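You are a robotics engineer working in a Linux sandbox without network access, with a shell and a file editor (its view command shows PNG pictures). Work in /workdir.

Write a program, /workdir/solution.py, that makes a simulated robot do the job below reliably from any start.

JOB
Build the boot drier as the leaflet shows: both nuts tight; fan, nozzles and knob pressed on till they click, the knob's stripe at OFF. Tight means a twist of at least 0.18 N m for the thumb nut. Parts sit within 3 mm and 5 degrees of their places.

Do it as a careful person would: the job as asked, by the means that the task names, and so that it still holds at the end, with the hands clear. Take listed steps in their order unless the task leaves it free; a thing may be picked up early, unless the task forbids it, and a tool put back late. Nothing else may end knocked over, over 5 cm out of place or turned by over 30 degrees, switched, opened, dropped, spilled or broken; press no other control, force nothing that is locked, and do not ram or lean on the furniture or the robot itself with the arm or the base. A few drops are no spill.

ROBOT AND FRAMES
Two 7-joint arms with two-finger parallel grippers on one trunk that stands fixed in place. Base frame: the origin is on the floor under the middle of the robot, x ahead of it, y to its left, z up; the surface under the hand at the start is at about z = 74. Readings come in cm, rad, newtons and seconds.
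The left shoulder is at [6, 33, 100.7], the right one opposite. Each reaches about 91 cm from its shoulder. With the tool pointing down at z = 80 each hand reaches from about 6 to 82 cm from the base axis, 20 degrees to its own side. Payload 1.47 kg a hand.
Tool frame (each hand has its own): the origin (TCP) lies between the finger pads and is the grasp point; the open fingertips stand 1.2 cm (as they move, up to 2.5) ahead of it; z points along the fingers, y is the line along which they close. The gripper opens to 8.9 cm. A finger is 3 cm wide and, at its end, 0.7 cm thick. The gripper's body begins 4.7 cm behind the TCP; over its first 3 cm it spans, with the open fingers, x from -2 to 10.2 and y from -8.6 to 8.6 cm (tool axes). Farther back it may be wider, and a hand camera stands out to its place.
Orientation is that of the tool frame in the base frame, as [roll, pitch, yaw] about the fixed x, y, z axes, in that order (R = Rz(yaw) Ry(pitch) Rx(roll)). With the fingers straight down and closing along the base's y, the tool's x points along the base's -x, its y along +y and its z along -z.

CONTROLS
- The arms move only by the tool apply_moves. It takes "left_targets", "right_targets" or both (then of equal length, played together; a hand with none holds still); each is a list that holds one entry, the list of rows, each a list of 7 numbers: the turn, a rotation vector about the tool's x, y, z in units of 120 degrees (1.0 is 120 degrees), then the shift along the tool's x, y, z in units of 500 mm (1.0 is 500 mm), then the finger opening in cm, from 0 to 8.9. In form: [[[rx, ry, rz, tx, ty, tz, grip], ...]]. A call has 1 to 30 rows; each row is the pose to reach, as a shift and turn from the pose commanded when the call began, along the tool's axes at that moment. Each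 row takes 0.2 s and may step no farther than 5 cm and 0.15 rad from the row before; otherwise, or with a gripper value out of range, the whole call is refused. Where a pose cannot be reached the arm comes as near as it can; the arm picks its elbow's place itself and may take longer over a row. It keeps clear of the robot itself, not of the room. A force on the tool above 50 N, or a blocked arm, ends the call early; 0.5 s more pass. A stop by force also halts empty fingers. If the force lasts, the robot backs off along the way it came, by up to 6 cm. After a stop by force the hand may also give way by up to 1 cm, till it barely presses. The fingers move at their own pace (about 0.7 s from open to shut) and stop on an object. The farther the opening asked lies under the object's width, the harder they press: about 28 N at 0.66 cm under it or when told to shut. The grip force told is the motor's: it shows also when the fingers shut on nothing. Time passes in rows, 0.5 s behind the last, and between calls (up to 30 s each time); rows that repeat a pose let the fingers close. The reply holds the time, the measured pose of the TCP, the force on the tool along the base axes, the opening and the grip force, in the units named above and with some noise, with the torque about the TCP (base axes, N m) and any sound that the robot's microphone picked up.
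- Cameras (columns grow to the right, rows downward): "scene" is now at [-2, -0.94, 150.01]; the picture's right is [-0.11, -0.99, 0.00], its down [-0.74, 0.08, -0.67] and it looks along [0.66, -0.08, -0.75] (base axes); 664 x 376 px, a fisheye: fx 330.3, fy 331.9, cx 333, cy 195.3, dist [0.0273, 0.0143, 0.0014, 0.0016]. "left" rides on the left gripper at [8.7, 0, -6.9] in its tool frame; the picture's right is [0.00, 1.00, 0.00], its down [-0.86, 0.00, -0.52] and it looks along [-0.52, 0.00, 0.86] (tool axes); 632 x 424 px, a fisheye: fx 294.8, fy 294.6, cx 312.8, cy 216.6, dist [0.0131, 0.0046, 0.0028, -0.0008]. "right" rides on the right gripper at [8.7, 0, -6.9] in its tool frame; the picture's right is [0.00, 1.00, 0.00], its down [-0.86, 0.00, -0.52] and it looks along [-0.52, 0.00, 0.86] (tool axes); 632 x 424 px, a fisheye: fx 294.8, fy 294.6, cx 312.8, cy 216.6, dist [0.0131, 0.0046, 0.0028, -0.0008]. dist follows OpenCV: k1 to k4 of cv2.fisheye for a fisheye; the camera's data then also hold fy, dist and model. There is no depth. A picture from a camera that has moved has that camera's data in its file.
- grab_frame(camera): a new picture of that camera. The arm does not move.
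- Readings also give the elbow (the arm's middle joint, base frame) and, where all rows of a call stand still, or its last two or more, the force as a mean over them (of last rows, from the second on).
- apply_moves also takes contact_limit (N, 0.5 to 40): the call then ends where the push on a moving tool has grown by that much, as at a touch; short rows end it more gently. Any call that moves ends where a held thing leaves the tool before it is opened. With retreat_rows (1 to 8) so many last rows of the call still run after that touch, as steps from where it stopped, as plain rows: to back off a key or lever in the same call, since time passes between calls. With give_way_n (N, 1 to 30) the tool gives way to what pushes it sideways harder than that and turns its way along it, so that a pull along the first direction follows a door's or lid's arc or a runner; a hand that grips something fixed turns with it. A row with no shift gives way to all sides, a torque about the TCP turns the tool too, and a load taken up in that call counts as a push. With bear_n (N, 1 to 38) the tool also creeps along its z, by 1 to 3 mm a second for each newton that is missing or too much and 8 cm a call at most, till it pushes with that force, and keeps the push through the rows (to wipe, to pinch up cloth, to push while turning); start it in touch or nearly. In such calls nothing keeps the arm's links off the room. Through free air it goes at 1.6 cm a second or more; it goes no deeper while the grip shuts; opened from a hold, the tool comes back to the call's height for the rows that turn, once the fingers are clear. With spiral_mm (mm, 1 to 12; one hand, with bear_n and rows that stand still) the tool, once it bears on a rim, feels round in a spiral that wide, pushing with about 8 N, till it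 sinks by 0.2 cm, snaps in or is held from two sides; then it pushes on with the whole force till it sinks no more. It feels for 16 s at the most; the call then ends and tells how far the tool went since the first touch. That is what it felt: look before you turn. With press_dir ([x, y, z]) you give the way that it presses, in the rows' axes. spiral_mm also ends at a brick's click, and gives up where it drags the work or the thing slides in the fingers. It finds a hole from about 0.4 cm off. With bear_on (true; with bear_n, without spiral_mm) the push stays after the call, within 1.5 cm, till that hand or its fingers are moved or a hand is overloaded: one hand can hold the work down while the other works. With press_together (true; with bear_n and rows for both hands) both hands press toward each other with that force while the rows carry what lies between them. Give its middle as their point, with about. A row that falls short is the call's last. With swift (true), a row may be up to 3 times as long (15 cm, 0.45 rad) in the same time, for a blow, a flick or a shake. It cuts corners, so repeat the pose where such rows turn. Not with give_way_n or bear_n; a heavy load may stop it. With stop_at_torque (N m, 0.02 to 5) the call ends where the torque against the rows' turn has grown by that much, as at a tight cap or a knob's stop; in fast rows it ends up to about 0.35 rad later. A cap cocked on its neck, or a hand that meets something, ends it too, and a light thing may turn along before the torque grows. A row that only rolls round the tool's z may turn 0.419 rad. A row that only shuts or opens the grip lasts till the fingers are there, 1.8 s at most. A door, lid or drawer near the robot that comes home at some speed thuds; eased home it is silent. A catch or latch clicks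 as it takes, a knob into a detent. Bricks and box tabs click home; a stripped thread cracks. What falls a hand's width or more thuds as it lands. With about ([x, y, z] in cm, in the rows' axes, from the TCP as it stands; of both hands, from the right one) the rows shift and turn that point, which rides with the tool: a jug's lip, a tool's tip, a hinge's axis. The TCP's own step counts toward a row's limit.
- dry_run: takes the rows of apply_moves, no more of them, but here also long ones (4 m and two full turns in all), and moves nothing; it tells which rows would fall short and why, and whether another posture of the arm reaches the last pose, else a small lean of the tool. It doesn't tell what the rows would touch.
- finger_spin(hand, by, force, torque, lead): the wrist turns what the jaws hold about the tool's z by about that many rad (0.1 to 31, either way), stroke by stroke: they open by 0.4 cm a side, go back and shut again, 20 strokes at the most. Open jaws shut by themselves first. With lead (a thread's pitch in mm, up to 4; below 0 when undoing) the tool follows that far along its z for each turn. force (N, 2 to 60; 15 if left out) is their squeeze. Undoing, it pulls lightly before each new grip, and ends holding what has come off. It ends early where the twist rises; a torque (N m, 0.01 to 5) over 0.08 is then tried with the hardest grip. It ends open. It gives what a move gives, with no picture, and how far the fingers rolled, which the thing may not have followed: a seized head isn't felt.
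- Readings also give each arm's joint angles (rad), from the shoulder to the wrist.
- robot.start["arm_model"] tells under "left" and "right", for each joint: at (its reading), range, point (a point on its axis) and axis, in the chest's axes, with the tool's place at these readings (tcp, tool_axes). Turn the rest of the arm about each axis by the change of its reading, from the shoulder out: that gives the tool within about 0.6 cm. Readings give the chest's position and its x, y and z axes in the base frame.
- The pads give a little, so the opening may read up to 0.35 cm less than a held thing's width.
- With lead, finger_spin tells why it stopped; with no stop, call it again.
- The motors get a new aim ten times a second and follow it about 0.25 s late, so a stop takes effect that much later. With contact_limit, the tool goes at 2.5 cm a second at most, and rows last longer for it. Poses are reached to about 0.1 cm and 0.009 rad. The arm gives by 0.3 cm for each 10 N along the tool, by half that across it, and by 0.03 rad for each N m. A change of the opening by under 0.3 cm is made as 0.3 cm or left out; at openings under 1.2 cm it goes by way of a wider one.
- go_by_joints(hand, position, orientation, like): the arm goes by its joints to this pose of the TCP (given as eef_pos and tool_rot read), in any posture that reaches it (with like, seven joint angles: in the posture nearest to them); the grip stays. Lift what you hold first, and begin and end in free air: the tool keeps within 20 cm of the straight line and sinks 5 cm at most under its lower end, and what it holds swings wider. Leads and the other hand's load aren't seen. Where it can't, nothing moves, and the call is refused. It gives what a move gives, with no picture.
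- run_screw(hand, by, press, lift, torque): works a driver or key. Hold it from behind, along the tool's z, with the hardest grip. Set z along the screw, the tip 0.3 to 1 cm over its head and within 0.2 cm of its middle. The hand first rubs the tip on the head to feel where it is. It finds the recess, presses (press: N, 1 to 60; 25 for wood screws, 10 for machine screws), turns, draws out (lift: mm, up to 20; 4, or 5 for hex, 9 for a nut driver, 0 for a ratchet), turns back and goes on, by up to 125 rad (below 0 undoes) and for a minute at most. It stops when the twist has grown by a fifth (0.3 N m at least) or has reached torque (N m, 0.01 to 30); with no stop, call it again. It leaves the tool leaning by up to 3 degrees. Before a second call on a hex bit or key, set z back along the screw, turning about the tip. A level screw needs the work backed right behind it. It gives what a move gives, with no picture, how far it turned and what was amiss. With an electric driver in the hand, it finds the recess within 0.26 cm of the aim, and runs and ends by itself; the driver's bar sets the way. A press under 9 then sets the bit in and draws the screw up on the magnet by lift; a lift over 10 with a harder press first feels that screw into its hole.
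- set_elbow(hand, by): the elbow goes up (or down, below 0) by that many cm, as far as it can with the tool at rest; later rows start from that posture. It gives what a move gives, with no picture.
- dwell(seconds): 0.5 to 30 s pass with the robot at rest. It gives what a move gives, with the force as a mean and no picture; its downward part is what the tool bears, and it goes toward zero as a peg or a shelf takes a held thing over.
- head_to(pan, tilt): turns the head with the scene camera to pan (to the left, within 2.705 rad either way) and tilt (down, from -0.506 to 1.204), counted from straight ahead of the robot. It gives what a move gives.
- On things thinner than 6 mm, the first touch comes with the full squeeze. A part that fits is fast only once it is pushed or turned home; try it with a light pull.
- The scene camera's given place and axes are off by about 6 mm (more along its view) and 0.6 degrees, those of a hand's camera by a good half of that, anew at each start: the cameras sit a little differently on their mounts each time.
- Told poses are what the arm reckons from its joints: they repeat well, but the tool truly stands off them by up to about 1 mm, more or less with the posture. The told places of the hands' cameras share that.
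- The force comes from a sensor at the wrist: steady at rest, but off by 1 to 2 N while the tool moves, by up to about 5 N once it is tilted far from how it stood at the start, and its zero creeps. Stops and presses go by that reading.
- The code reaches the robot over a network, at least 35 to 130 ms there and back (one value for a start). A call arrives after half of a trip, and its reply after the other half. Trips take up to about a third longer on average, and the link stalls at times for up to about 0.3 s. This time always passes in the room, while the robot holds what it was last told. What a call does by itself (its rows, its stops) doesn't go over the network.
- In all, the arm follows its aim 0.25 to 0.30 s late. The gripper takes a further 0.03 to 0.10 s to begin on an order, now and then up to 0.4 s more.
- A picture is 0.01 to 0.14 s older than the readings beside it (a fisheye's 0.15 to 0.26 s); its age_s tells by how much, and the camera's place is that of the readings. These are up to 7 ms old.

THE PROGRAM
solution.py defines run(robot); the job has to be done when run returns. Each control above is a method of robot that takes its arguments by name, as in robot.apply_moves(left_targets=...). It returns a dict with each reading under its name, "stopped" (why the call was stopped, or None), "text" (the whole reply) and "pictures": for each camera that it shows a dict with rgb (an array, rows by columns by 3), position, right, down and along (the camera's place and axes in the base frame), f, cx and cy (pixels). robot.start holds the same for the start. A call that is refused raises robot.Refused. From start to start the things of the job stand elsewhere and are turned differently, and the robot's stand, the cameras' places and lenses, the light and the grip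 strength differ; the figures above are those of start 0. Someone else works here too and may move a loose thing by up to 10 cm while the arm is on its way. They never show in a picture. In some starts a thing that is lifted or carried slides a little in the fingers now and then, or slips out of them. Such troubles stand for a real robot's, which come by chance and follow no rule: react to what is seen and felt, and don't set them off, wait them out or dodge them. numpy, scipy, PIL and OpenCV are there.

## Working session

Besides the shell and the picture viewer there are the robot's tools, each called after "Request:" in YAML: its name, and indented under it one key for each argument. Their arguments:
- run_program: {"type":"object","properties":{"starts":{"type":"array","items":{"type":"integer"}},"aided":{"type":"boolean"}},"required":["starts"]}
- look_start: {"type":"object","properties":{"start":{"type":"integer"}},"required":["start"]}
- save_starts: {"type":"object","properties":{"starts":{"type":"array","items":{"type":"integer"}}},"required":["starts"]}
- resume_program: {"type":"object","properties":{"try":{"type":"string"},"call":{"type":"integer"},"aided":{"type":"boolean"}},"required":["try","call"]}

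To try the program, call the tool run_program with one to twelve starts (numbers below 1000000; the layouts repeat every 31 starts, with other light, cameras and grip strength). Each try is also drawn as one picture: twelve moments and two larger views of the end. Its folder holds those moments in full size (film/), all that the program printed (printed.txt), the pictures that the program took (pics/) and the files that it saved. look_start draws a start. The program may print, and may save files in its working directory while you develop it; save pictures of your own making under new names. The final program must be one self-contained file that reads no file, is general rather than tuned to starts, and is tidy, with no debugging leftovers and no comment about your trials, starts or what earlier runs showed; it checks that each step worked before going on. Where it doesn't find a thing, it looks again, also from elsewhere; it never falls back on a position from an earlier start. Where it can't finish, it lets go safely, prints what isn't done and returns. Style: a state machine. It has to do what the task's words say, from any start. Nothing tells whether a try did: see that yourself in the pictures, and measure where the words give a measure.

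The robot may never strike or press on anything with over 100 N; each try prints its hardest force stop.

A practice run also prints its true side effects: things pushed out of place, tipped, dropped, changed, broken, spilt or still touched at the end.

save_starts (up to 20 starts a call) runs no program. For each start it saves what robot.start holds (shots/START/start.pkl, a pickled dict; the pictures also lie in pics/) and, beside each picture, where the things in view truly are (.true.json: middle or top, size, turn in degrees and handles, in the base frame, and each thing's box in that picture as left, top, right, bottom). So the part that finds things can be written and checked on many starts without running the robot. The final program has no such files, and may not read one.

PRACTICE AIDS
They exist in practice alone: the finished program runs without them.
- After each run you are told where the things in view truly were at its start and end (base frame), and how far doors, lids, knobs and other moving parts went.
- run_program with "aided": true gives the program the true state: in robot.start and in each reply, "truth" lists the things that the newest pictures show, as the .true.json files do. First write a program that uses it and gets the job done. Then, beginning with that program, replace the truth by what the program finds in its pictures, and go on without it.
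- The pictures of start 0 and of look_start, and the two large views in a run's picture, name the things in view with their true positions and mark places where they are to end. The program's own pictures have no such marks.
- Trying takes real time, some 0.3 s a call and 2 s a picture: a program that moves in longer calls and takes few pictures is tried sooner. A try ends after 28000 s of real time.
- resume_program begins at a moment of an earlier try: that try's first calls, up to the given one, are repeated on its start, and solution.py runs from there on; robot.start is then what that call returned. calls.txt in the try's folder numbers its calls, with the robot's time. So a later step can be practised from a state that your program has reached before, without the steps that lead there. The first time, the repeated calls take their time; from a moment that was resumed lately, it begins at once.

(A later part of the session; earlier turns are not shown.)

```bash
mkdir -p /workdir/dev && cd /workdir && cat > dev/lib0.py <<'E'
import numpy as np, cv2, pickle, time
from scipy.spatial.transform import Rotation as Rot
def rpy(v): return Rot.from_euler('xyz', v).as_matrix()
def down(yaw_deg, pitch_deg=0.0):
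    """tool x points along heading yaw; z down, tipped by pitch towards -x (so camera looks lower...)"""
    a=np.radians(yaw_deg)
    x=np.array([np.cos(a),np.sin(a),0]); z=np.array([0,0,-1.]); y=np.cross(z,x)
    R=np.stack([x,y,z],1)
    return R@Rot.from_rotvec([0,np.radians(pitch_deg),0]).as_matrix()
class Rig:
    def __init__(s,robot):
        s.r=robot; s.last=robot.start; s.n=0
        s.grip={h:8.9 for h in('left','right')}
    def pose(s,h): return np.array(s.last[h+'_eef_pos']), rpy(s.last[h+'_tool_rot'])
    def move(s,h,p,R=None,grip=None,step=4.0,astep=0.13,hold=0,**kw):
        p=np.array(p,float)
        if grip is not None: s.grip[h]=grip
        while True:
            p0,R0=s.pose(h)
            if R is None: R=R0
            d=R0.T@(p-p0); w=Rot.from_matrix(R0.T@R).as_rotvec()
            n=int(max(1,np.ceil(np.linalg.norm(d)/step),np.ceil(np.linalg.norm(w)/astep)))
            rows=[list(w*k/n/np.radians(120))+list(d*k/n/50)+[s.grip[h]] for k in range(1,min(n,30-hold)+1)]
            rows+= [rows[-1]]*hold
            s.last=s.r.apply_moves(**{h+'_targets':[[[float(v) for v in r] for r in rows]]},**kw)
            if n<=30-hold or s.last['stopped']: return s.last
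    def snap(s,cam,name):
        o=s.r.grab_frame(camera=cam)
        pic=o['pictures'][cam]
        pickle.dump({'pic':pic,'truth':o.get('truth'),'last':{k:v for k,v in s.last.items() if k not in('pictures','arm_model')}},open(name+'.pkl','wb'))
        cv2.imwrite(name+'.png',pic['rgb'][...,::-1])
        return o
E
cat dev/lib0.py > solution.py; cat >> solution.py <<'E'
def run(robot):
    g=Rig(robot)
    print(robot.start.get('truth'))
    t=time.time()
    o=g.move('left',[62,22,104],down(180,0))
    print(o['text']); print(o.keys(), o['pictures'].keys(), time.time()-t)
    t=time.time()
    o=g.snap('left','a0'); print(o['text'],o.keys(),time.time()-t)
    for i,(p,pit) in enumerate([([68,22,104],-25),([74,22,97],-30),([78,30,98],-30),([78,14,98],-30),([76,30,90],-30),([76,14,90],-30)]):
        o=g.move('left',p,down(180,pit))
        print(o['text'])
        g.snap('left','a%d'%(i+1))
E
python3 - <<'E'
import sys; sys.path.insert(0,'/workdir/dev')
from lib0 import *
print(down(180,-25))
import json
for i in range(31):
    T={}
    for c in ['scene','left','right']:
        for t in json.load(open(f'/workdir/shots/{i}/pics/000_{c}.true.json'))['things']:
            T[(t['name'],tuple(t['centre']))]=t
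    L=[T[k] for k in sorted(T)]
    pickle.dump(L,open(f'/workdir/shots/{i}/all.pkl','wb'))
    b=[t for t in L if 'base' in t['name']][0]
    c=[t for t in L if 'cover' in t['name']][0]
    print(i,len(L),'base',b['centre'][:2],b['yaw'],'cover',c['centre'],c['yaw'],c['tilt'],' | '.join(f"{t['name'].replace('air ','').replace('charcoal ','')} t{t['tilt']} z{t['centre'][2]}" for t in L if t['tilt']>2 and not ('nozzle' in t['name'] and t['tilt']==90 and t['centre'][2]==76.7)))
E
```

```text
[[-9.06307787e-01  1.22464680e-16  4.22618262e-01]
 [ 1.10990693e-16  1.00000000e+00 -5.17558102e-17]
 [-4.22618262e-01  0.00000000e+00 -9.06307787e-01]]
0 16 base [52.2, -2.1] 90.0 cover [65.0, 26.0, 77.1] -90.0 0 filter t100 z74.9 | short tube t58 z78.6 | thumb nut t15 z74.9 | thumb nut t90 z75.2
1 16 base [56.8, -2.8] 97.0 cover [64.9, 27.1, 77.1] -85.0 0 
2 16 base [50.2, 11.6] -174.0 cover [59.8, 41.7, 77.1] -94.0 0 
3 16 base [52.0, -3.0] -90.0 cover [59.7, 26.2, 77.1] 93.0 0 nozzle t90 z75.7 | filter t90 z74.7
4 16 base [46.7, 6.7] -86.0 cover [60.0, 36.0, 77.1] -90.0 0 filter t7 z77.1
5 16 base [53.9, 1.4] -92.0 cover [65.0, 31.0, 77.1] -90.0 0 
6 16 base [58.4, 3.3] -89.0 cover [69.4, 30.3, 77.1] -89.0 0 nozzle t106 z76.1
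7 16 base [46.9, 2.8] -20.0 cover [60.0, 31.0, 77.1] -90.0 0 nozzle t180 z76.4
8 16 base [52.0, 2.0] -90.0 cover [60.0, 31.0, 77.1] -90.0 0 nozzle t102 z76.1 | filter t90 z74.7 | timer knob t30 z75.6
9 16 base [53.1, 1.6] -91.0 cover [60.0, 31.0, 77.1] -90.0 0 
10 16 base [47.9, -0.5] -92.0 cover [54.6, 30.5, 77.1] 98.0 0 nozzle t90 z75.8
11 16 base [52.0, 2.0] -90.0 cover [60.0, 31.0, 77.1] -90.0 0 nozzle t90 z75.8
12 16 base [49.3, 6.1] -91.0 cover [56.7, 31.9, 77.1] -89.0 0 
13 16 base [54.7, -7.4] -86.0 cover [60.2, 23.1, 77.1] 82.0 0 nozzle t90 z75.7
14 16 base [54.2, 2.1] -98.0 cover [59.6, 30.6, 77.1] -95.0 0 
15 16 base [66.4, 8.5] -7.0 cover [74.7, 40.3, 77.1] 93.0 0 
16 16 base [52.7, -7.1] -176.0 cover [65.0, 21.0, 77.1] -90.0 0 nozzle t90 z75.7
17 16 base [58.1, -7.9] -84.0 cover [70.0, 21.0, 77.1] -90.0 0 
18 16 base [56.4, -7.6] -91.0 cover [70.0, 21.0, 77.1] -90.0 0 nozzle t88 z76.6 | nozzle t90 z75.7 | filter t90 z74.7 | short tube t90 z75.4
19 16 base [58.1, 7.8] -178.0 cover [70.0, 36.0, 77.1] -90.0 0 nozzle t90 z76.6 | fan wheel t13 z76.5 | short tube t47 z78.4
20 16 base [62.4, -0.6] -7.0 cover [69.0, 31.5, 77.1] -81.0 3 filter t8 z77.0 | drier cover t3 z77.1 | short tube t60 z77.7 | short tube t90 z75.4 | thumb nut t44 z75.0
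21 16 base [53.3, -5.1] -176.0 cover [67.5, 22.1, 77.1] -92.0 0 
22 16 base [64.5, -0.8] 11.0 cover [70.0, 26.0, 77.1] -90.0 0 
23 16 base [47.4, -2.6] 177.0 cover [60.0, 26.0, 77.1] -90.0 0 
24 16 base [60.9, 10.5] 92.0 cover [65.0, 41.0, 77.1] -90.0 0 nozzle t71 z76.2 | nozzle t90 z75.8 | nozzle t90 z76.6
25 16 base [47.1, -7.6] -18.0 cover [59.8, 31.3, 76.9] -100.0 7 nozzle t92 z76.7 | nozzle t90 z76.6 | filter t8 z77.1 | drier cover t7 z76.9
26 16 base [64.7, -9.9] -86.0 cover [76.5, 22.1, 77.1] -87.0 0 
27 16 base [54.0, 3.2] 89.0 cover [68.8, 35.2, 77.1] -81.0 0 nozzle t90 z75.7 | filter t90 z74.7 | short tube t90 z75.4
28 16 base [60.7, 5.2] 91.0 cover [65.0, 36.0, 77.1] -90.0 0 filter t90 z74.7
29 16 base [61.9, 2.8] 20.0 cover [70.0, 31.0, 77.1] -90.0 0 thumb nut t90 z75.2
30 16 base [52.9, -2.5] -106.0 cover [54.6, 27.6, 77.1] -86.0 0 
```

```bash
cd /workdir && cat dev/lib0.py > solution.py; cat >> solution.py <<'E'
def run(robot):
    g=Rig(robot)
    print(robot.start.get('truth'))
    t=time.time()
    o=g.move('left',[62,22,104],down(180,0))
    print(o['text']); print(o.keys(), o['pictures'].keys(), time.time()-t)
    t=time.time()
    o=g.snap('left','a0'); print(o['text'],o.keys(),time.time()-t)
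    for i,(p,pit) in enumerate([([68,22,100],-20),([72,22,94],-25),([74,30,96],-25),([74,14,96],-25),([72,30,86],-25),([72,14,86],-25)]):
        o=g.move('left',p,down(180,pit),contact_limit=5)
        print(o['text'])
        g.snap('left','a%d'%(i+1))
E
```

```text
(no output)
```

Request:
run_program:
  starts: [0]
  aided: true

```text
start 0: the program ran to its end; ended at 36 s after 14 calls; force stops 0; side effects: none; picture: runs/003_start0/film.png
truly, at the start (base frame, cm): boot drier base middle [52.2, -2.1, 77.8], turned 90.0 degrees; charcoal filter middle [49.2, 35.0, 77.1], turned -172.0 degrees; charcoal filter middle [37.9, 29.8, 74.9], turned -180.0 degrees; drier cover middle [65.0, 26.0, 77.1], turned -90.0 degrees; short air tube middle [60.0, -15.2, 78.6], turned -172.0 degrees; long air tube middle [69.0, -23.5, 82.5], turned -90.0 degrees; short air tube middle [48.2, -48.5, 79.1], turned -84.0 degrees; long air tube middle [69.0, -30.5, 82.5], turned -90.0 degrees; fan wheel middle [46.6, 16.6, 76.6], turned -173.0 degrees; thumb nut middle [65.1, -44.4, 75.2], turned 178.0 degrees; thumb nut middle [52.5, -43.9, 74.9], turned -4.0 degrees; air nozzle middle [53.0, -23.0, 77.3], turned -90.0 degrees; air nozzle middle [46.0, -23.0, 77.3], turned -90.0 degrees; air nozzle middle [57.0, -37.0, 76.7], turned 80.0 degrees; air nozzle middle [51.4, -30.9, 76.7], turned 25.0 degrees; timer knob middle [49.5, -39.0, 75.9], turned -125.0 degrees
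truly, at the end (base frame, cm): boot drier base middle [52.2, -2.1, 77.8], turned 90.0 degrees; charcoal filter middle [49.2, 35.0, 77.1], turned -172.0 degrees; charcoal filter middle [37.9, 29.8, 74.9], turned -180.0 degrees; drier cover middle [65.0, 26.0, 77.1], turned -90.0 degrees; short air tube middle [60.0, -15.2, 78.6], turned -172.0 degrees; long air tube middle [69.0, -23.5, 82.5], turned -90.0 degrees; short air tube middle [48.2, -48.5, 79.1], turned -84.0 degrees; long air tube middle [69.0, -30.5, 82.5], turned -90.0 degrees; fan wheel middle [46.6, 16.6, 76.6], turned -173.0 degrees; thumb nut middle [65.1, -44.4, 75.2], turned 178.0 degrees; thumb nut middle [52.5, -43.9, 74.9], turned -4.0 degrees; air nozzle middle [53.0, -23.0, 77.3], turned -90.0 degrees; air nozzle middle [46.0, -23.0, 77.3], turned -90.0 degrees; air nozzle middle [57.0, -37.0, 76.7], turned 80.0 degrees; air nozzle middle [51.4, -30.9, 76.7], turned 25.0 degrees; timer knob middle [49.5, -39.0, 75.9], turned -125.0 degrees
71]
chest axes: [[1.0, 0.0, 0.0], [0.0, 1.0, 0.0], [0.0, 0.0, 1.0]]
head pan, tilt: [-0.113, 0.843]
time: 20.4
left_eef_pos: [74.0, 13.98, 96.0]
left_tool_rot: [3.14, 0.435, 3.141]
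left_contact_force: [0.1, 0.2, 0.1]
left_moment: [-0.04, 0.04, -0.01]
left_gripper_width: 8.87
left_grasp_force: 0.1
left_joint angles: [0.077, 0.555, 0.291, 1.47, -0.412, 0.752, -2.599]
left_elbow: [25.49, 30.0, 123.01]
right_eef_pos: [43.85, -39.59, 108.36]
right_tool_rot: [-3.14, 0.0, 3.14]
right_contact_force: [0.3, -0.1, -0.3]
right_moment: [0.02, 0.05, -0.01]
right_gripper_width: 8.87
right_grasp_force: 0.1
right_joint angles: [-1.077, -0.45, 0.712, 2.019, 0.288, 1.478, 2.698]
right_elbow: [4.7, -23.3, 128.79]
left joints allow a turn about the tool's z of: [0.524, -6.283]
chest position: [-0.01, 0.0, 100.71]
chest axes: [[1.0, 0.0, 0.0], [0.0, 1.0, 0.0], [0.0, 0.0, 1.0]]
head pan, tilt: [-0.113, 0.843]
time: 28.8
left_eef_pos: [72.0, 29.95, 85.94]
left_tool_rot: [-3.142, 0.444, 3.141]
left_contact_force: [-0.2, 0.0, 0.0]
left_moment: [-0.02, 0.0, 0.01]
left_gripper_width: 8.87
left_grasp_force: 0.0
left_joint angles: [-0.202, 0.531, 0.265, 1.831, -0.368, 0.372, -2.829]
left_elbow: [25.1, 35.5, 123.41]
right_eef_pos: [43.85, -39.59, 108.36]
right_tool_rot: [-3.14, 0.0, 3.14]
right_contact_force: [0.3, -0.3, -0.3]
right_moment: [0.04, 0.04, -0.01]
right_gripper_width: 8.87
right_grasp_force: 0.0
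right_joint angles: [-1.077, -0.45, 0.71, 2.019, 0.288, 1.478, 2.698]
right_elbow: [4.7, -23.3, 128.79]
left joints allow a turn about the tool's z of: [0.698, -6.283]
chest position: [-0.01, 0.0, 100.71]
chest axes: [[1.0, 0.0, 0.0], [0.0, 1.0, 0.0], [0.0, 0.0, 1.0]]
head pan, tilt: [-0.113, 0.843]
time: 35.9
left_eef_pos: [72.0, 14.08, 86.06]
left_tool_rot: [3.14, 0.436, 3.142]
left_contact_force: [0.0, 0.0, 0.0]
left_moment: [-0.02, 0.04, 0.0]
left_gripper_width: 8.87
left_grasp_force: 0.0
left_joint angles: [0.126, 0.609, 0.201, 1.669, -0.49, 0.497, -2.485]
left_elbow: [26.7, 29.29, 121.82]
right_eef_pos: [43.85, -39.59, 108.36]
right_tool_rot: [-3.14, 0.0, 3.14]
right_contact_force: [0.4, -0.3, -0.4]
right_moment: [0.05, 0.05, -0.02]
right_gripper_width: 8.87
right_grasp_force: 0.1
right_joint angles: [-1.077, -0.45, 0.71, 2.019, 0.288, 1.478, 2.698]
right_elbow: [4.7, -23.3, 128.79]
left joints allow a turn about the tool's z of: [0.698, -6.283]
chest position: [-0.01, 0.0, 100.71]
chest axes: [[1.0, 0.0, 0.0], [0.0, 1.0, 0.0], [0.0, 0.0, 1.0]]
head pan, tilt: [-0.113, 0.843]
```

```bash
cd /workdir && ls -R runs/003_start0; cat runs/003_start0/calls.txt | cut -c1-200; head -c 2500 runs/003_start0/printed.txt | tail -c 600; grep -n dict_keys runs/003_start0/printed.txt
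```

```text
runs/003_start0:
a0.pkl
a0.png
a1.pkl
a1.png
a2.pkl
a2.png
a3.pkl
a3.png
a4.pkl
a4.png
a5.pkl
a5.png
a6.pkl
a6.png
calls.txt
film
film.png
pics
printed.txt
solution.py

runs/003_start0/film:
00_0s.png
01_5s.png
02_5s.png
03_13s.png
04_13s.png
05_20s.png
06_20s.png
07_29s.png
08_29s.png
09_36s.png
10_36s.png
11_36s.png

runs/003_start0/pics:
000_left.json
000_left.png
000_right.json
000_right.png
000_scene.json
000_scene.png
002_left.json
002_left.png
005_left.json
005_left.png
007_left.json
007_left.png
010_left.json
010_left.png
013_left.json
013_left.png
016_left.json
016_left.png
019_left.json
019_left.png
1 1.8 s apply_moves
2 1.9 s grab_frame
3 5.5 s apply_moves
4 5.5 s grab_frame
5 9.1 s apply_moves
6 9.2 s grab_frame
7 13.3 s apply_moves
8 13.4 s grab_frame
9 20.4 s apply_moves
10 20.5 s grab_frame
11 28.8 s apply_moves
12 28.9 s grab_frame
13 35.9 s apply_moves
14 36.0 s grab_frame
, {'name': 'air nozzle', 'centre': [51.4, -30.9, 76.7], 'size': [3.6, 3.6, 4.8], 'yaw': 25.0, 'tilt': 90, 'foot_top_z': [74.9, 78.5]}, {'name': 'timer knob', 'centre': [49.5, -39.0, 75.9], 'size': [2.8, 2.8, 2.0], 'yaw': -125.0, 'tilt': 0, 'foot_top_z': [74.9, 76.9]}]
time: 1.8
left_eef_pos: [62.06, 21.94, 104.04]
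left_tool_rot: [-3.14, 0.0, 3.14]
left_contact_force: [0.3, 0.0, 0.6]
left_moment: [-0.01, 0.04, 0.01]
left_gripper_width: 8.87
left_grasp_force: 0.1
left_joint angles: [-0.093, 0.349, 0.363, 1.405, -0.12, 1.412, -2.873]
left_elbow: [20.71, 32.48, 126.6]
right_eef_pos: [43.85, -39.6,23:dict_keys(['stopped', 'text', 'time', 'left_eef_pos', 'left_tool_rot', 'left_contact_force', 'left_moment', 'left_gripper_width', 'left_grasp_force', 'left_joint angles', 'left_elbow', 'right_eef_pos', 'right_tool_rot', 'right_contact_force', 'right_moment', 'right_gripper_width', 'right_grasp_force', 'right_joint angles', 'right_elbow', "left joints allow a turn about the tool's z of", 'chest position', 'chest axes', 'head pan, tilt', 'truth', 'pictures']) dict_keys([]) 1.5573339462280273
24:taken dict_keys(['stopped', 'text', 'taken', 'truth', 'pictures']) 1.7427868843078613
```

View /workdir/runs/003_start0/film.png

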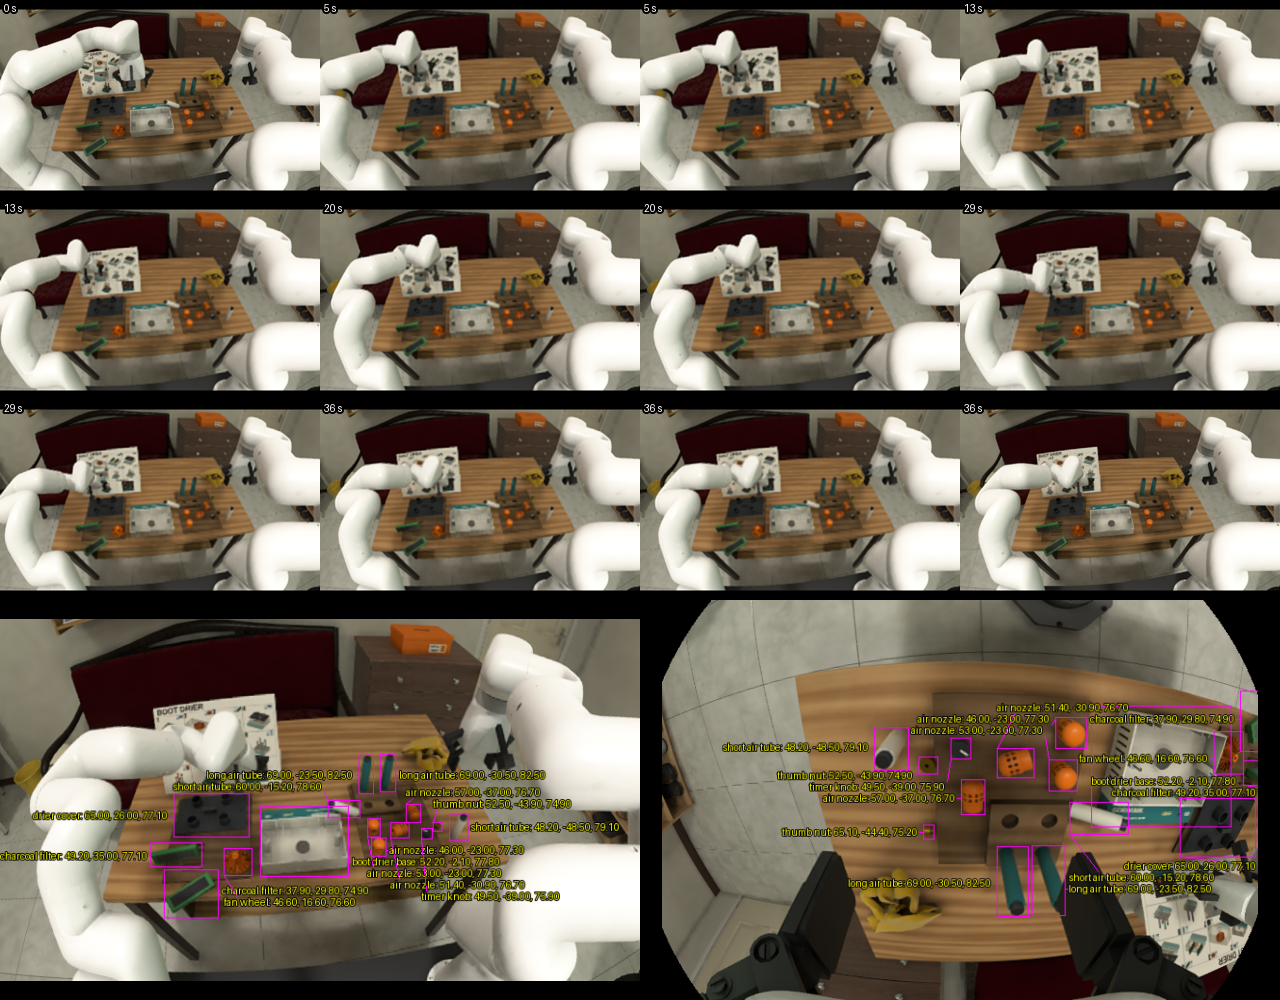

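```bash
cd /workdir && python3 - <<'E'
import cv2,numpy as np
ims=[cv2.imread(f'runs/003_start0/a{i}.png')[::-1,::-1] for i in [0,1,2,3,5,6]]
cv2.imwrite('pics/t.png',np.vstack([np.hstack(ims[r*2:r*2+2]) for r in range(3)]))
E
```

```text
(no output)
```

View /workdir/pics/t.png

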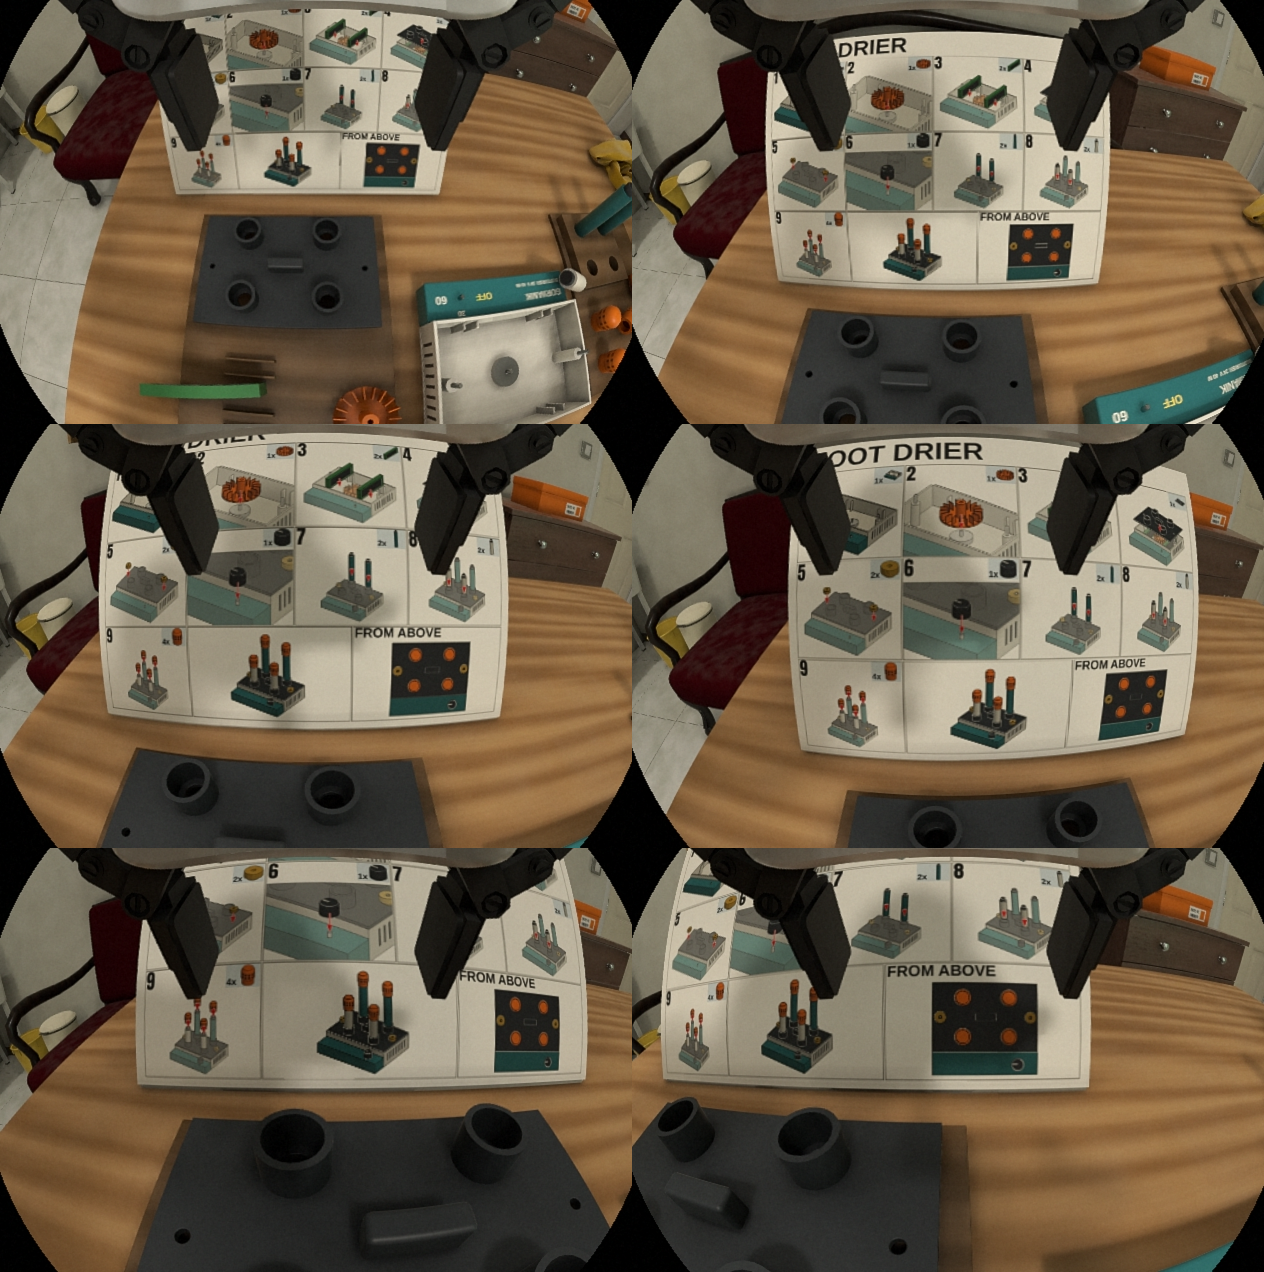

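```bash
cd /workdir && cat > dev/cam.py <<'E'
import numpy as np, cv2, pickle
class Cam:
    def __init__(s,pic):
        s.pic=pic; s.rgb=pic.get('rgb')
        s.p=np.array(pic['position'],float)
        R=np.stack([pic['right'],pic['down'],pic['along']],1).astype(float)
        u,_,vt=np.linalg.svd(R); s.R=u@vt
        s.fx,s.fy,s.cx,s.cy=pic['f'],pic['fy'],pic['cx'],pic['cy']; s.k=np.array(pic['dist'],float)
    def proj(s,P):
        q=(np.asarray(P,float)-s.p)@s.R
        r=np.hypot(q[...,0],q[...,1])+1e-12; t=np.arctan2(r,q[...,2]); t2=t*t
        td=t*(1+t2*(s.k[0]+t2*(s.k[1]+t2*(s.k[2]+t2*s.k[3]))))
        return np.stack([s.cx+s.fx*td*q[...,0]/r,s.cy+s.fy*td*q[...,1]/r],-1)
    def ray(s,uv):
        uv=np.asarray(uv,float); x=(uv[...,0]-s.cx)/s.fx; y=(uv[...,1]-s.cy)/s.fy
        td=np.hypot(x,y)+1e-12; t=td.copy()
        for _ in range(8):
            t2=t*t; t=td/(1+t2*(s.k[0]+t2*(s.k[1]+t2*(s.k[2]+t2*s.k[3]))))
        return np.stack([np.sin(t)*x/td,np.sin(t)*y/td,np.cos(t)],-1)@s.R.T
    def onz(s,uv,z):
        d=s.ray(uv); return s.p+d*((z-s.p[2])/d[...,2])[...,None]
    def warp(s,P,img=None):
        uv=s.proj(P).astype(np.float32)
        return cv2.remap(s.rgb if img is None else img,uv[...,0],uv[...,1],cv2.INTER_CUBIC)
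def load(f): return Cam(pickle.load(open(f,'rb'))['pic'])
def tri(obs):
    A=np.zeros((3,3));b=np.zeros(3)
    for c,uv in obs:
        d=c.ray(np.array(uv,float)); M=np.eye(3)-np.outer(d,d); A+=M;b+=M@c.p
    return np.linalg.solve(A,b)
E
python3 - <<'E'
import sys; sys.path.insert(0,'/workdir/dev')
from cam import *
C={i:load(f'/workdir/runs/003_start0/a{i}.pkl') for i in range(7)}
def un(i,x,y):
    k=[0,1,2,3,5,6].index(i); return (C[i],(631-(x-632*(k%2)),423-(y-424*(k//2))))
print('BL',tri([un(0,175,194),un(1,779,283),un(2,107,716),un(3,801,750),un(5,138,1085),un(6,663,1082)]))
print('BR',tri([un(0,440,194),un(1,1098,283),un(2,501,716),un(3,1186,735),un(5,585,1082),un(6,1089,1087)]))
print('2',tri([un(1,888,98),un(2,241,490),un(3,962,514)]))
print('TR',tri([un(3,1186,473),un(2,500,447)]))
E
```

```text
BL [77.77432281 44.99612279 74.21135797]
BR [77.86419953  2.75569678 74.25694244]
2 [88.80340756 28.92297249 93.55814673]
TR [ 97.6356059   -1.44071551 100.52377526]
```

```bash
cd /workdir && cat >> dev/lib0.py <<'E'
CAMP=np.array([8.7,0,-6.9]); CAMA=np.array([-0.517,0,0.856])
def lookat(target,dist,yaw,pitch):
    R=down(yaw,pitch); c=np.array(target,float)-dist*(R@CAMA)
    return c-R@CAMP,R
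E
cat dev/lib0.py > solution.py; cat >> solution.py <<'E'
def run(robot):
    g=Rig(robot)
    g.move('left',[62,22,104],down(180,-29))
    def LP(u,v): return np.array([77.8,45,74.2])+u*np.array([0,-1,0])+v*np.array([.5,0,.866])
    k=0
    for v,us in [(23,[5.5,16,26.5,37]),(14,[37,26.5,16,5.5]),(6,[5.5,18,33])]:
        for u in us:
            p,R=lookat(LP(u,v),14,180,-29 if v>10 else -15)
            o=g.move('left',p,R); print(np.round(p,1),o['left_eef_pos'],o['stopped'])
            g.snap('left','l%d'%k); k+=1
    g.move('left',[62,22,100],down(180,0))
    k=0
    for t,d,yaw,pit in [([65,26,77],22,180,15),([46.6,16.6,77],15,180,31),([46.6,16.6,77],15,180,-10),([49.2,35,77],18,180,-5),([49.2,35,77],18,180,31),([38,30,75],16,180,31),
        ([52,-2,78],26,180,31),([50,-2,76],19,180,31),([54,-2,78],22,180,-5),([60,5,78],15,180,31),([50,5,78],19,90,0),([50,-9,78],19,180,31)]:
        p,R=lookat(t,d,yaw,pit)
        o=g.move('left',p+[0,0,5],R);o=g.move('left',p,R,contact_limit=5); print(np.round(p,1),o['left_eef_pos'],o['stopped'])
        g.snap('left','p%d'%k); k+=1
        g.move('left',p+[0,0,8],R)
    g.move('left',[50,30,105],down(180,0))
    k=0
    for t,d,yaw,pit in [([49.5,-39,76],14,180,31),([52.5,-44,75],14,180,31),([65.1,-44.4,75],14,180,31),([57,-37,77],15,180,31),([51.4,-31,77],15,180,31),([51.4,-31,77],16,115,0),([46,-23,77],16,180,0),
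         ([48.2,-48.5,82],16,180,31),([69,-30.5,88],16,180,31),([60,-15,80],16,180,31),([65,-27,80],26,180,0)]:
        p,R=lookat(t,d,yaw,pit)
        o=g.move('right',p+[0,0,10],R);o=g.move('right',p,R,contact_limit=5); print(np.round(p,1),o['right_eef_pos'],o['stopped'])
        g.snap('right','q%d'%k); k+=1
        g.move('right',p+[0,0,12],R)
E
```

```text
(no output)
```

Request:
run_program:
  starts: [0]

```text
start 0: the program ran to its end; ended at 169 s after 117 calls; force stops 0; side effects: none; picture: runs/004_start0/film.png
truly, at the start (base frame, cm): boot drier base middle [52.2, -2.1, 77.8], turned 90.0 degrees; charcoal filter middle [49.2, 35.0, 77.1], turned -172.0 degrees; charcoal filter middle [37.9, 29.8, 74.9], turned -180.0 degrees; drier cover middle [65.0, 26.0, 77.1], turned -90.0 degrees; short air tube middle [60.0, -15.2, 78.6], turned -172.0 degrees; long air tube middle [69.0, -23.5, 82.5], turned -90.0 degrees; short air tube middle [48.2, -48.5, 79.1], turned -84.0 degrees; long air tube middle [69.0, -30.5, 82.5], turned -90.0 degrees; fan wheel middle [46.6, 16.6, 76.6], turned -173.0 degrees; thumb nut middle [65.1, -44.4, 75.2], turned 178.0 degrees; thumb nut middle [52.5, -43.9, 74.9], turned -4.0 degrees; air nozzle middle [53.0, -23.0, 77.3], turned -90.0 degrees; air nozzle middle [46.0, -23.0, 77.3], turned -90.0 degrees; air nozzle middle [57.0, -37.0, 76.7], turned 80.0 degrees; air nozzle middle [51.4, -30.9, 76.7], turned 25.0 degrees; timer knob middle [49.5, -39.0, 75.9], turned -125.0 degrees
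truly, at the end (base frame, cm): boot drier base middle [52.2, -2.1, 77.8], turned 90.0 degrees; charcoal filter middle [49.2, 35.0, 77.1], turned -172.0 degrees; charcoal filter middle [37.9, 29.8, 74.9], turned -180.0 degrees; drier cover middle [65.0, 26.0, 77.1], turned -90.0 degrees; short air tube middle [60.0, -15.2, 78.6], turned -172.0 degrees; long air tube middle [69.0, -23.5, 82.5], turned -90.0 degrees; short air tube middle [48.2, -48.5, 79.1], turned -84.0 degrees; long air tube middle [69.0, -30.5, 82.5], turned -90.0 degrees; fan wheel middle [46.6, 16.6, 76.6], turned -173.0 degrees; thumb nut middle [65.1, -44.4, 75.2], turned 178.0 degrees; thumb nut middle [52.5, -43.9, 74.9], turned -4.0 degrees; air nozzle middle [53.0, -23.0, 77.3], turned -90.0 degrees; air nozzle middle [46.0, -23.0, 77.3], turned -90.0 degrees; air nozzle middle [57.0, -37.0, 76.7], turned 80.0 degrees; air nozzle middle [51.4, -30.9, 76.7], turned 25.0 degrees; timer knob middle [49.5, -39.0, 75.9], turned -125.0 degrees
[88.1 39.5 99.3] [87.08, 39.03, 99.36] None
[88.1 29.  99.3] [87.47, 33.46, 99.19] None
[88.1 18.5 99.3] [87.43, 28.59, 99.21] None
[88.1  8.  99.3] [87.27, 26.27, 99.23] None
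[83.6  8.  91.5] [83.69, 8.17, 91.58] None
[83.6 18.5 91.5] [83.6, 18.58, 91.35] None
[83.6 29.  91.5] [83.68, 28.88, 91.56] None
[83.6 39.5 91.5] [83.64, 39.46, 91.44] None
[80.9 39.5 84.7] [80.84, 39.48, 84.67] None
[80.9 27.  84.7] [81.0, 27.16, 84.7] None
[80.9 12.  84.7] [80.78, 11.8, 84.7] None
[65.5 26.  89.2] [65.58, 26.02, 89.23] None
[50.5 16.6 81.6] [50.51, 16.6, 81.59] None
[46.5 16.6 83. ] [46.49, 16.45, 83.11] None
[47.9 35.  85.4] [47.87, 35.08, 85.43] None
[53.1 35.  84.6] [53.06, 34.94, 84.64] None
[41.9 30.  80.6] [41.96, 29.94, 80.62] None
[55.8 -2.  93.6] [53.96, 2.01, 96.83] None
[53.9 -2.  84.6] [53.82, -2.08, 84.58] None
[50.3 -2.  89.7] [50.29, -2.07, 89.65] None
[63.9  5.  82.6] [60.43, 3.3, 89.9] None
[50.   6.1 87.4] [52.46, 5.53, 91.78] None
[53.9 -9.  86.6] [53.33, -4.77, 91.52] None
[ 53.4 -39.   79.6] [53.33, -39.03, 79.59] None
[ 56.4 -44.   78.6] [56.38, -44.16, 78.56] None
[ 69.  -44.4  78.6] [62.57, -44.08, 88.63] None
[ 60.9 -37.   81.6] [60.85, -36.89, 81.56] None
[ 55.3 -31.   81.6] [55.26, -31.01, 81.64] None
[ 51.6 -31.4  83.8] [52.64, -31.28, 93.56] None
[ 46.4 -23.   83.8] [46.49, -23.07, 83.84] None
[ 52.1 -48.5  87.6] [52.05, -48.59, 87.49] None
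[ 72.9 -30.5  93.6] [58.95, -42.39, 100.68] None
[ 63.9 -15.   85.6] [62.08, -23.31, 91.69] None
[ 60.3 -27.   95.4] [60.28, -27.07, 95.33] None
```

```bash
cd /workdir && python3 - <<'E'
import cv2,numpy as np,pickle,sys
sys.path.insert(0,'dev')
from cam import *
# orthophoto of leaflet
u,v=np.meshgrid(np.arange(0,42.5,1/40),np.arange(30.5,0,-1/40))
P=np.array([77.8,45,74.2])+u[...,None]*np.array([0,-1,0])+v[...,None]*np.array([.5,0,.866])
ims=[cv2.imread(f'runs/004_start0/l{i}.png')[::-1,::-1] for i in range(11)]
cv2.imwrite('pics/t.png',np.vstack([np.hstack([ims[i] for i in r]) for r in [[0,1],[2,3],[4,5],[6,7]]]))
for n in ['p6','p9','q2','q5','q8','l3']:
    print(n,[l for l in pickle.load(open(f'runs/004_start0/{n}.pkl','rb'))['last']['text'].split('\n') if not any(k in l for k in['chest','head','elbow','grasp','width'])])
E
```

```text
p6 ['time: 63.4', 'left_eef_pos: [53.96, 2.01, 96.83]', 'left_tool_rot: [-3.142, -0.547, 3.141]', 'left_contact_force: [0.2, 0.5, 0.1]', 'left_moment: [-0.05, -0.02, 0.02]', 'left_joint angles: [0.286, 1.134, 0.873, 0.41, -0.419, 2.161, -2.405]', 'left hand out of reach, approached as far as the arm can: row 1 (row 1: the arm is stretched; short by 2.6 cm and 0.0 rad)', 'right_eef_pos: [43.85, -39.59, 108.36]', 'right_tool_rot: [-3.14, 0.0, 3.14]', 'right_contact_force: [0.1, -0.3, -0.1]', 'right_moment: [0.04, 0.01, -0.01]', 'right_joint angles: [-1.075, -0.45, 0.71, 2.019, 0.288, 1.478, 2.7]', "left joints allow a turn about the tool's z of: [0.524, -5.585]"]
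p9 ['time: 79.0', 'left_eef_pos: [60.43, 3.3, 89.9]', 'left_tool_rot: [-3.14, -0.387, -3.141]', 'left_contact_force: [0.0, 0.4, 0.4]', 'left_moment: [-0.04, -0.05, 0.01]', 'left_joint angles: [0.295, 1.185, 0.63, 0.438, -0.365, 1.922, -2.553]', 'left hand out of reach, approached as far as the arm can: row 1 (row 1: the arm is stretched; short by 2.6 cm and 0.052 rad)', 'right_eef_pos: [43.85, -39.58, 108.35]', 'right_tool_rot: [-3.14, 0.0, 3.14]', 'right_contact_force: [0.1, 0.0, -0.1]', 'right_moment: [0.0, 0.02, -0.01]', 'right_joint angles: [-1.075, -0.45, 0.71, 2.019, 0.288, 1.478, 2.7]', "left joints allow a turn about the tool's z of: [0.524, -5.76]"]
q2 ['time: 110.6', 'left_eef_pos: [50.01, 30.02, 104.94]', 'left_tool_rot: [3.138, -0.002, -3.142]', 'left_contact_force: [0.3, 0.6, -0.1]', 'left_moment: [-0.09, 0.04, 0.01]', 'left_joint angles: [-0.838, 1.588, 2.389, 1.801, -1.354, 2.37, -2.096]', 'right_eef_pos: [62.57, -44.08, 88.63]', 'right_tool_rot: [3.138, -0.527, 3.141]', 'right_contact_force: [0.1, 0.0, -0.1]', 'right_moment: [0.0, 0.01, -0.01]', 'right_joint angles: [-3.051, -1.271, 1.991, 0.504, 0.852, 2.129, 2.709]', 'right hand out of reach, approached as far as the arm can: row 1 (row 1: joint 1 at its end (1 is at the shoulder); short by 2.2 cm and 0.0 rad)', "right joints allow a turn about the tool's z of: [0.349, -5.76]"]
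q5 ['time: 131.0', 'left_eef_pos: [50.01, 30.0, 104.94]', 'left_tool_rot: [3.138, -0.002, -3.142]', 'left_contact_force: [-0.1, 0.1, 0.0]', 'left_moment: [-0.01, -0.01, 0.0]', 'left_joint angles: [-0.84, 1.587, 2.388, 1.801, -1.354, 2.368, -2.096]', 'right_eef_pos: [52.64, -31.28, 93.56]', 'right_tool_rot: [-3.072, -0.154, 2.335]', 'right_contact_force: [0.3, 0.2, -0.3]', 'right_moment: [-0.02, 0.04, -0.01]', 'right_joint angles: [-2.281, -1.817, 0.866, 1.805, 1.585, 2.454, 3.056]', 'right hand out of reach, approached as far as the arm can: row 1 (row 1: joint 7 at its end (1 is at the shoulder); short by 3.2 cm and 0.122 rad)', "right joints allow a turn about the tool's z of: [0.0, -6.109]"]
q8 ['time: 151.1', 'left_eef_pos: [50.01, 29.99, 104.94]', 'left_tool_rot: [3.138, -0.002, -3.142]', 'left_contact_force: [0.0, 0.6, 0.2]', 'left_moment: [-0.09, 0.01, 0.0]', 'left_joint angles: [-0.84, 1.587, 2.388, 1.801, -1.353, 2.368, -2.096]', 'right_eef_pos: [58.95, -42.39, 100.68]', 'right_tool_rot: [-3.141, -0.539, -3.14]', 'right_contact_force: [0.1, -0.2, -0.4]', 'right_moment: [0.02, 0.04, -0.02]', 'right_joint angles: [-3.063, -1.105, 1.957, 0.408, 0.813, 2.356, 2.707]', 'right hand out of reach, approached as far as the arm can: row 1 (row 1: joint 1 at its end (1 is at the shoulder); short by 3.0 cm and 0.0 rad)', "right joints allow a turn about the tool's z of: [0.349, -5.76]"]
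l3 ['time: 9.6', 'left_eef_pos: [87.27, 26.27, 99.23]', 'left_tool_rot: [3.136, 0.518, 3.136]', 'left_contact_force: [0.0, -0.2, -0.1]', 'left_moment: [0.0, 0.01, 0.02]', 'left_joint angles: [-0.023, 1.18, 0.644, 0.384, -0.705, 1.141, -2.92]', 'left hand out of reach, approached as far as the arm can: row 1 (row 1: the arm is stretched; short by 1.2 cm and 0.0 rad)', 'right_eef_pos: [43.84, -39.62, 108.36]', 'right_tool_rot: [-3.14, 0.0, 3.138]', 'right_contact_force: [0.0, -0.1, 0.3]', 'right_moment: [0.01, 0.01, 0.0]', 'right_joint angles: [-1.077, -0.452, 0.71, 2.019, 0.288, 1.478, 2.698]', "left joints allow a turn about the tool's z of: [0.0, -6.109]"]
```

View /workdir/pics/t.png

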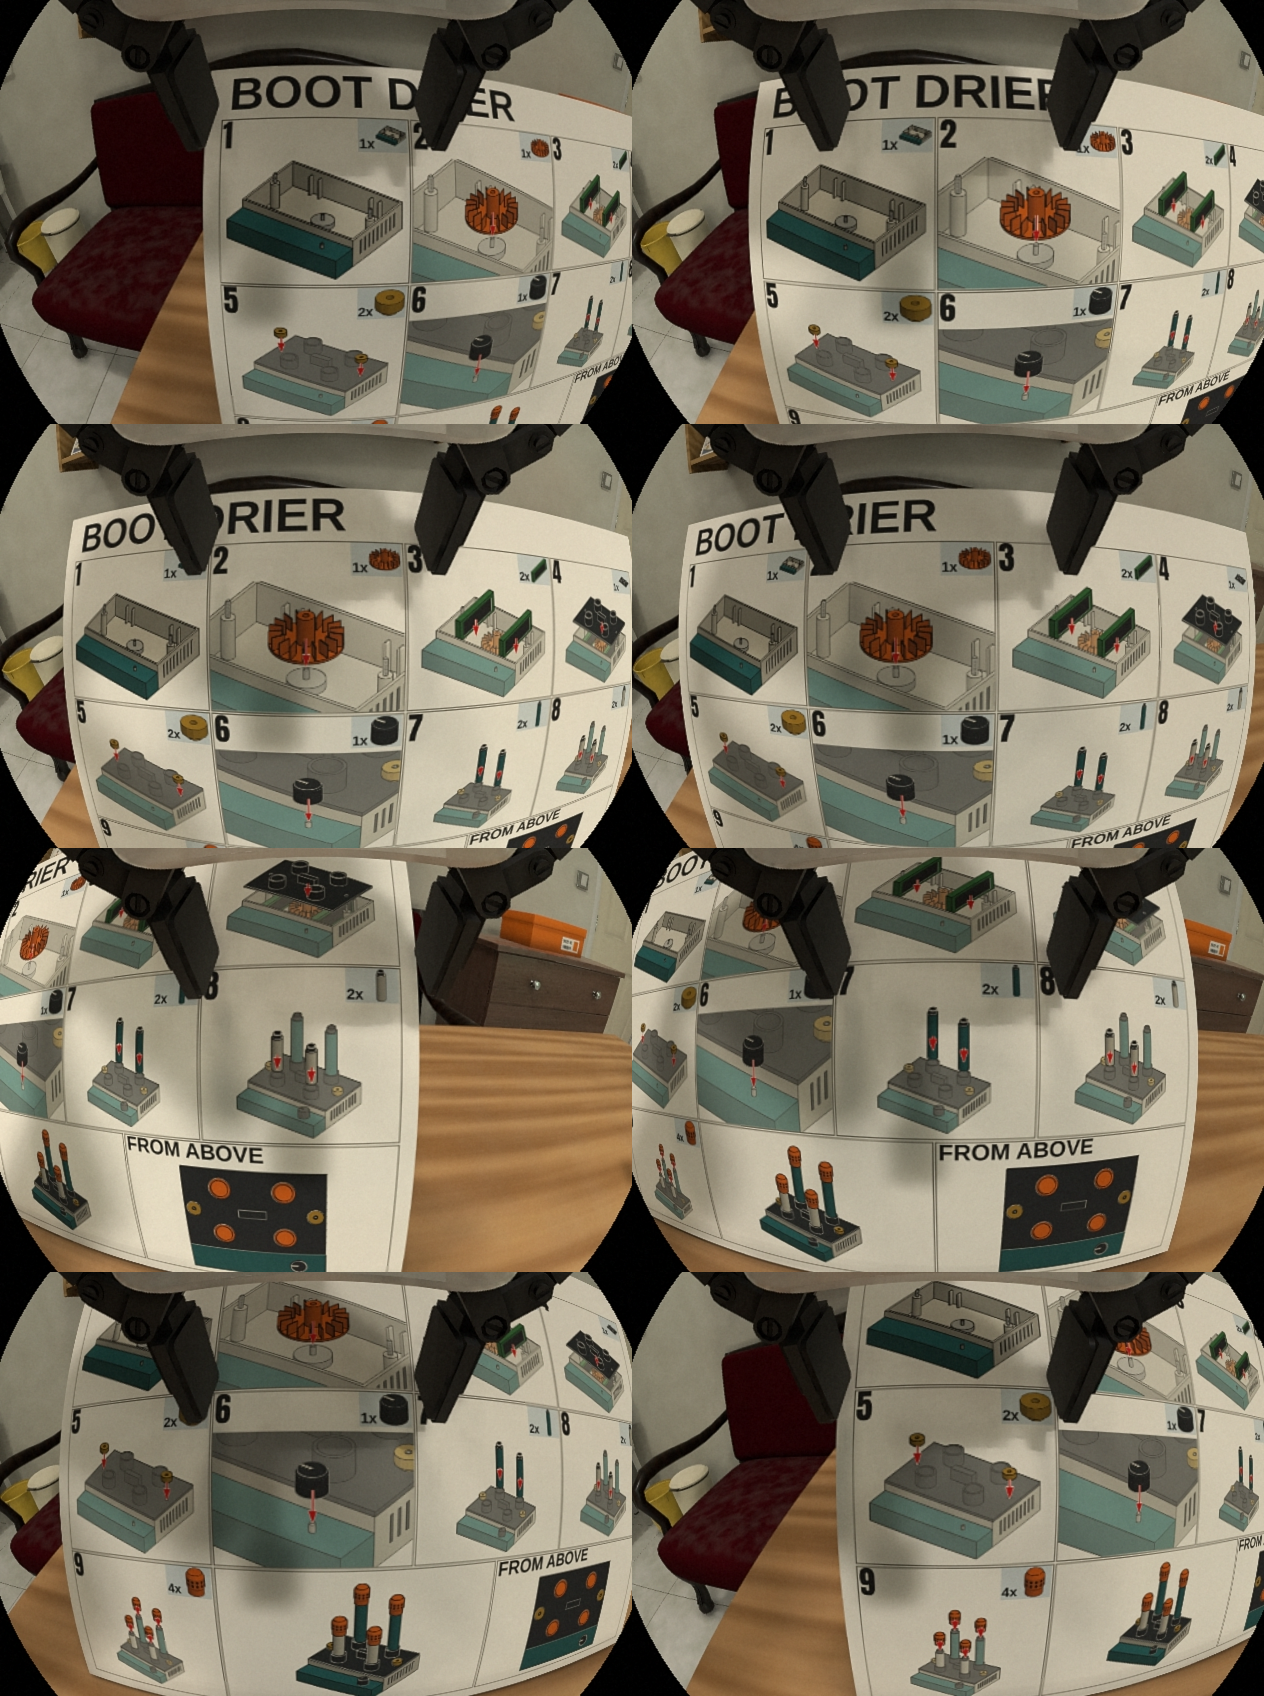

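```bash
cd /workdir && python3 - <<'E'
import cv2,numpy as np,pickle,sys
ims=[cv2.imread(f'runs/004_start0/p{i}.png')[::-1,::-1] for i in range(12)]
cv2.imwrite('pics/t.png',np.vstack([np.hstack([ims[i] for i in r]) for r in [[0,1,2],[3,4,5],[6,7,8],[9,10,11]]]))
ims=[cv2.imread(f'runs/004_start0/q{i}.png')[::-1,::-1] for i in range(11)]
cv2.imwrite('pics/t2.png',np.vstack([np.hstack([ims[i] for i in r]) for r in [[0,1,3],[4,6,7],[2,9,10]]]))
E
```

```text
(no output)
```

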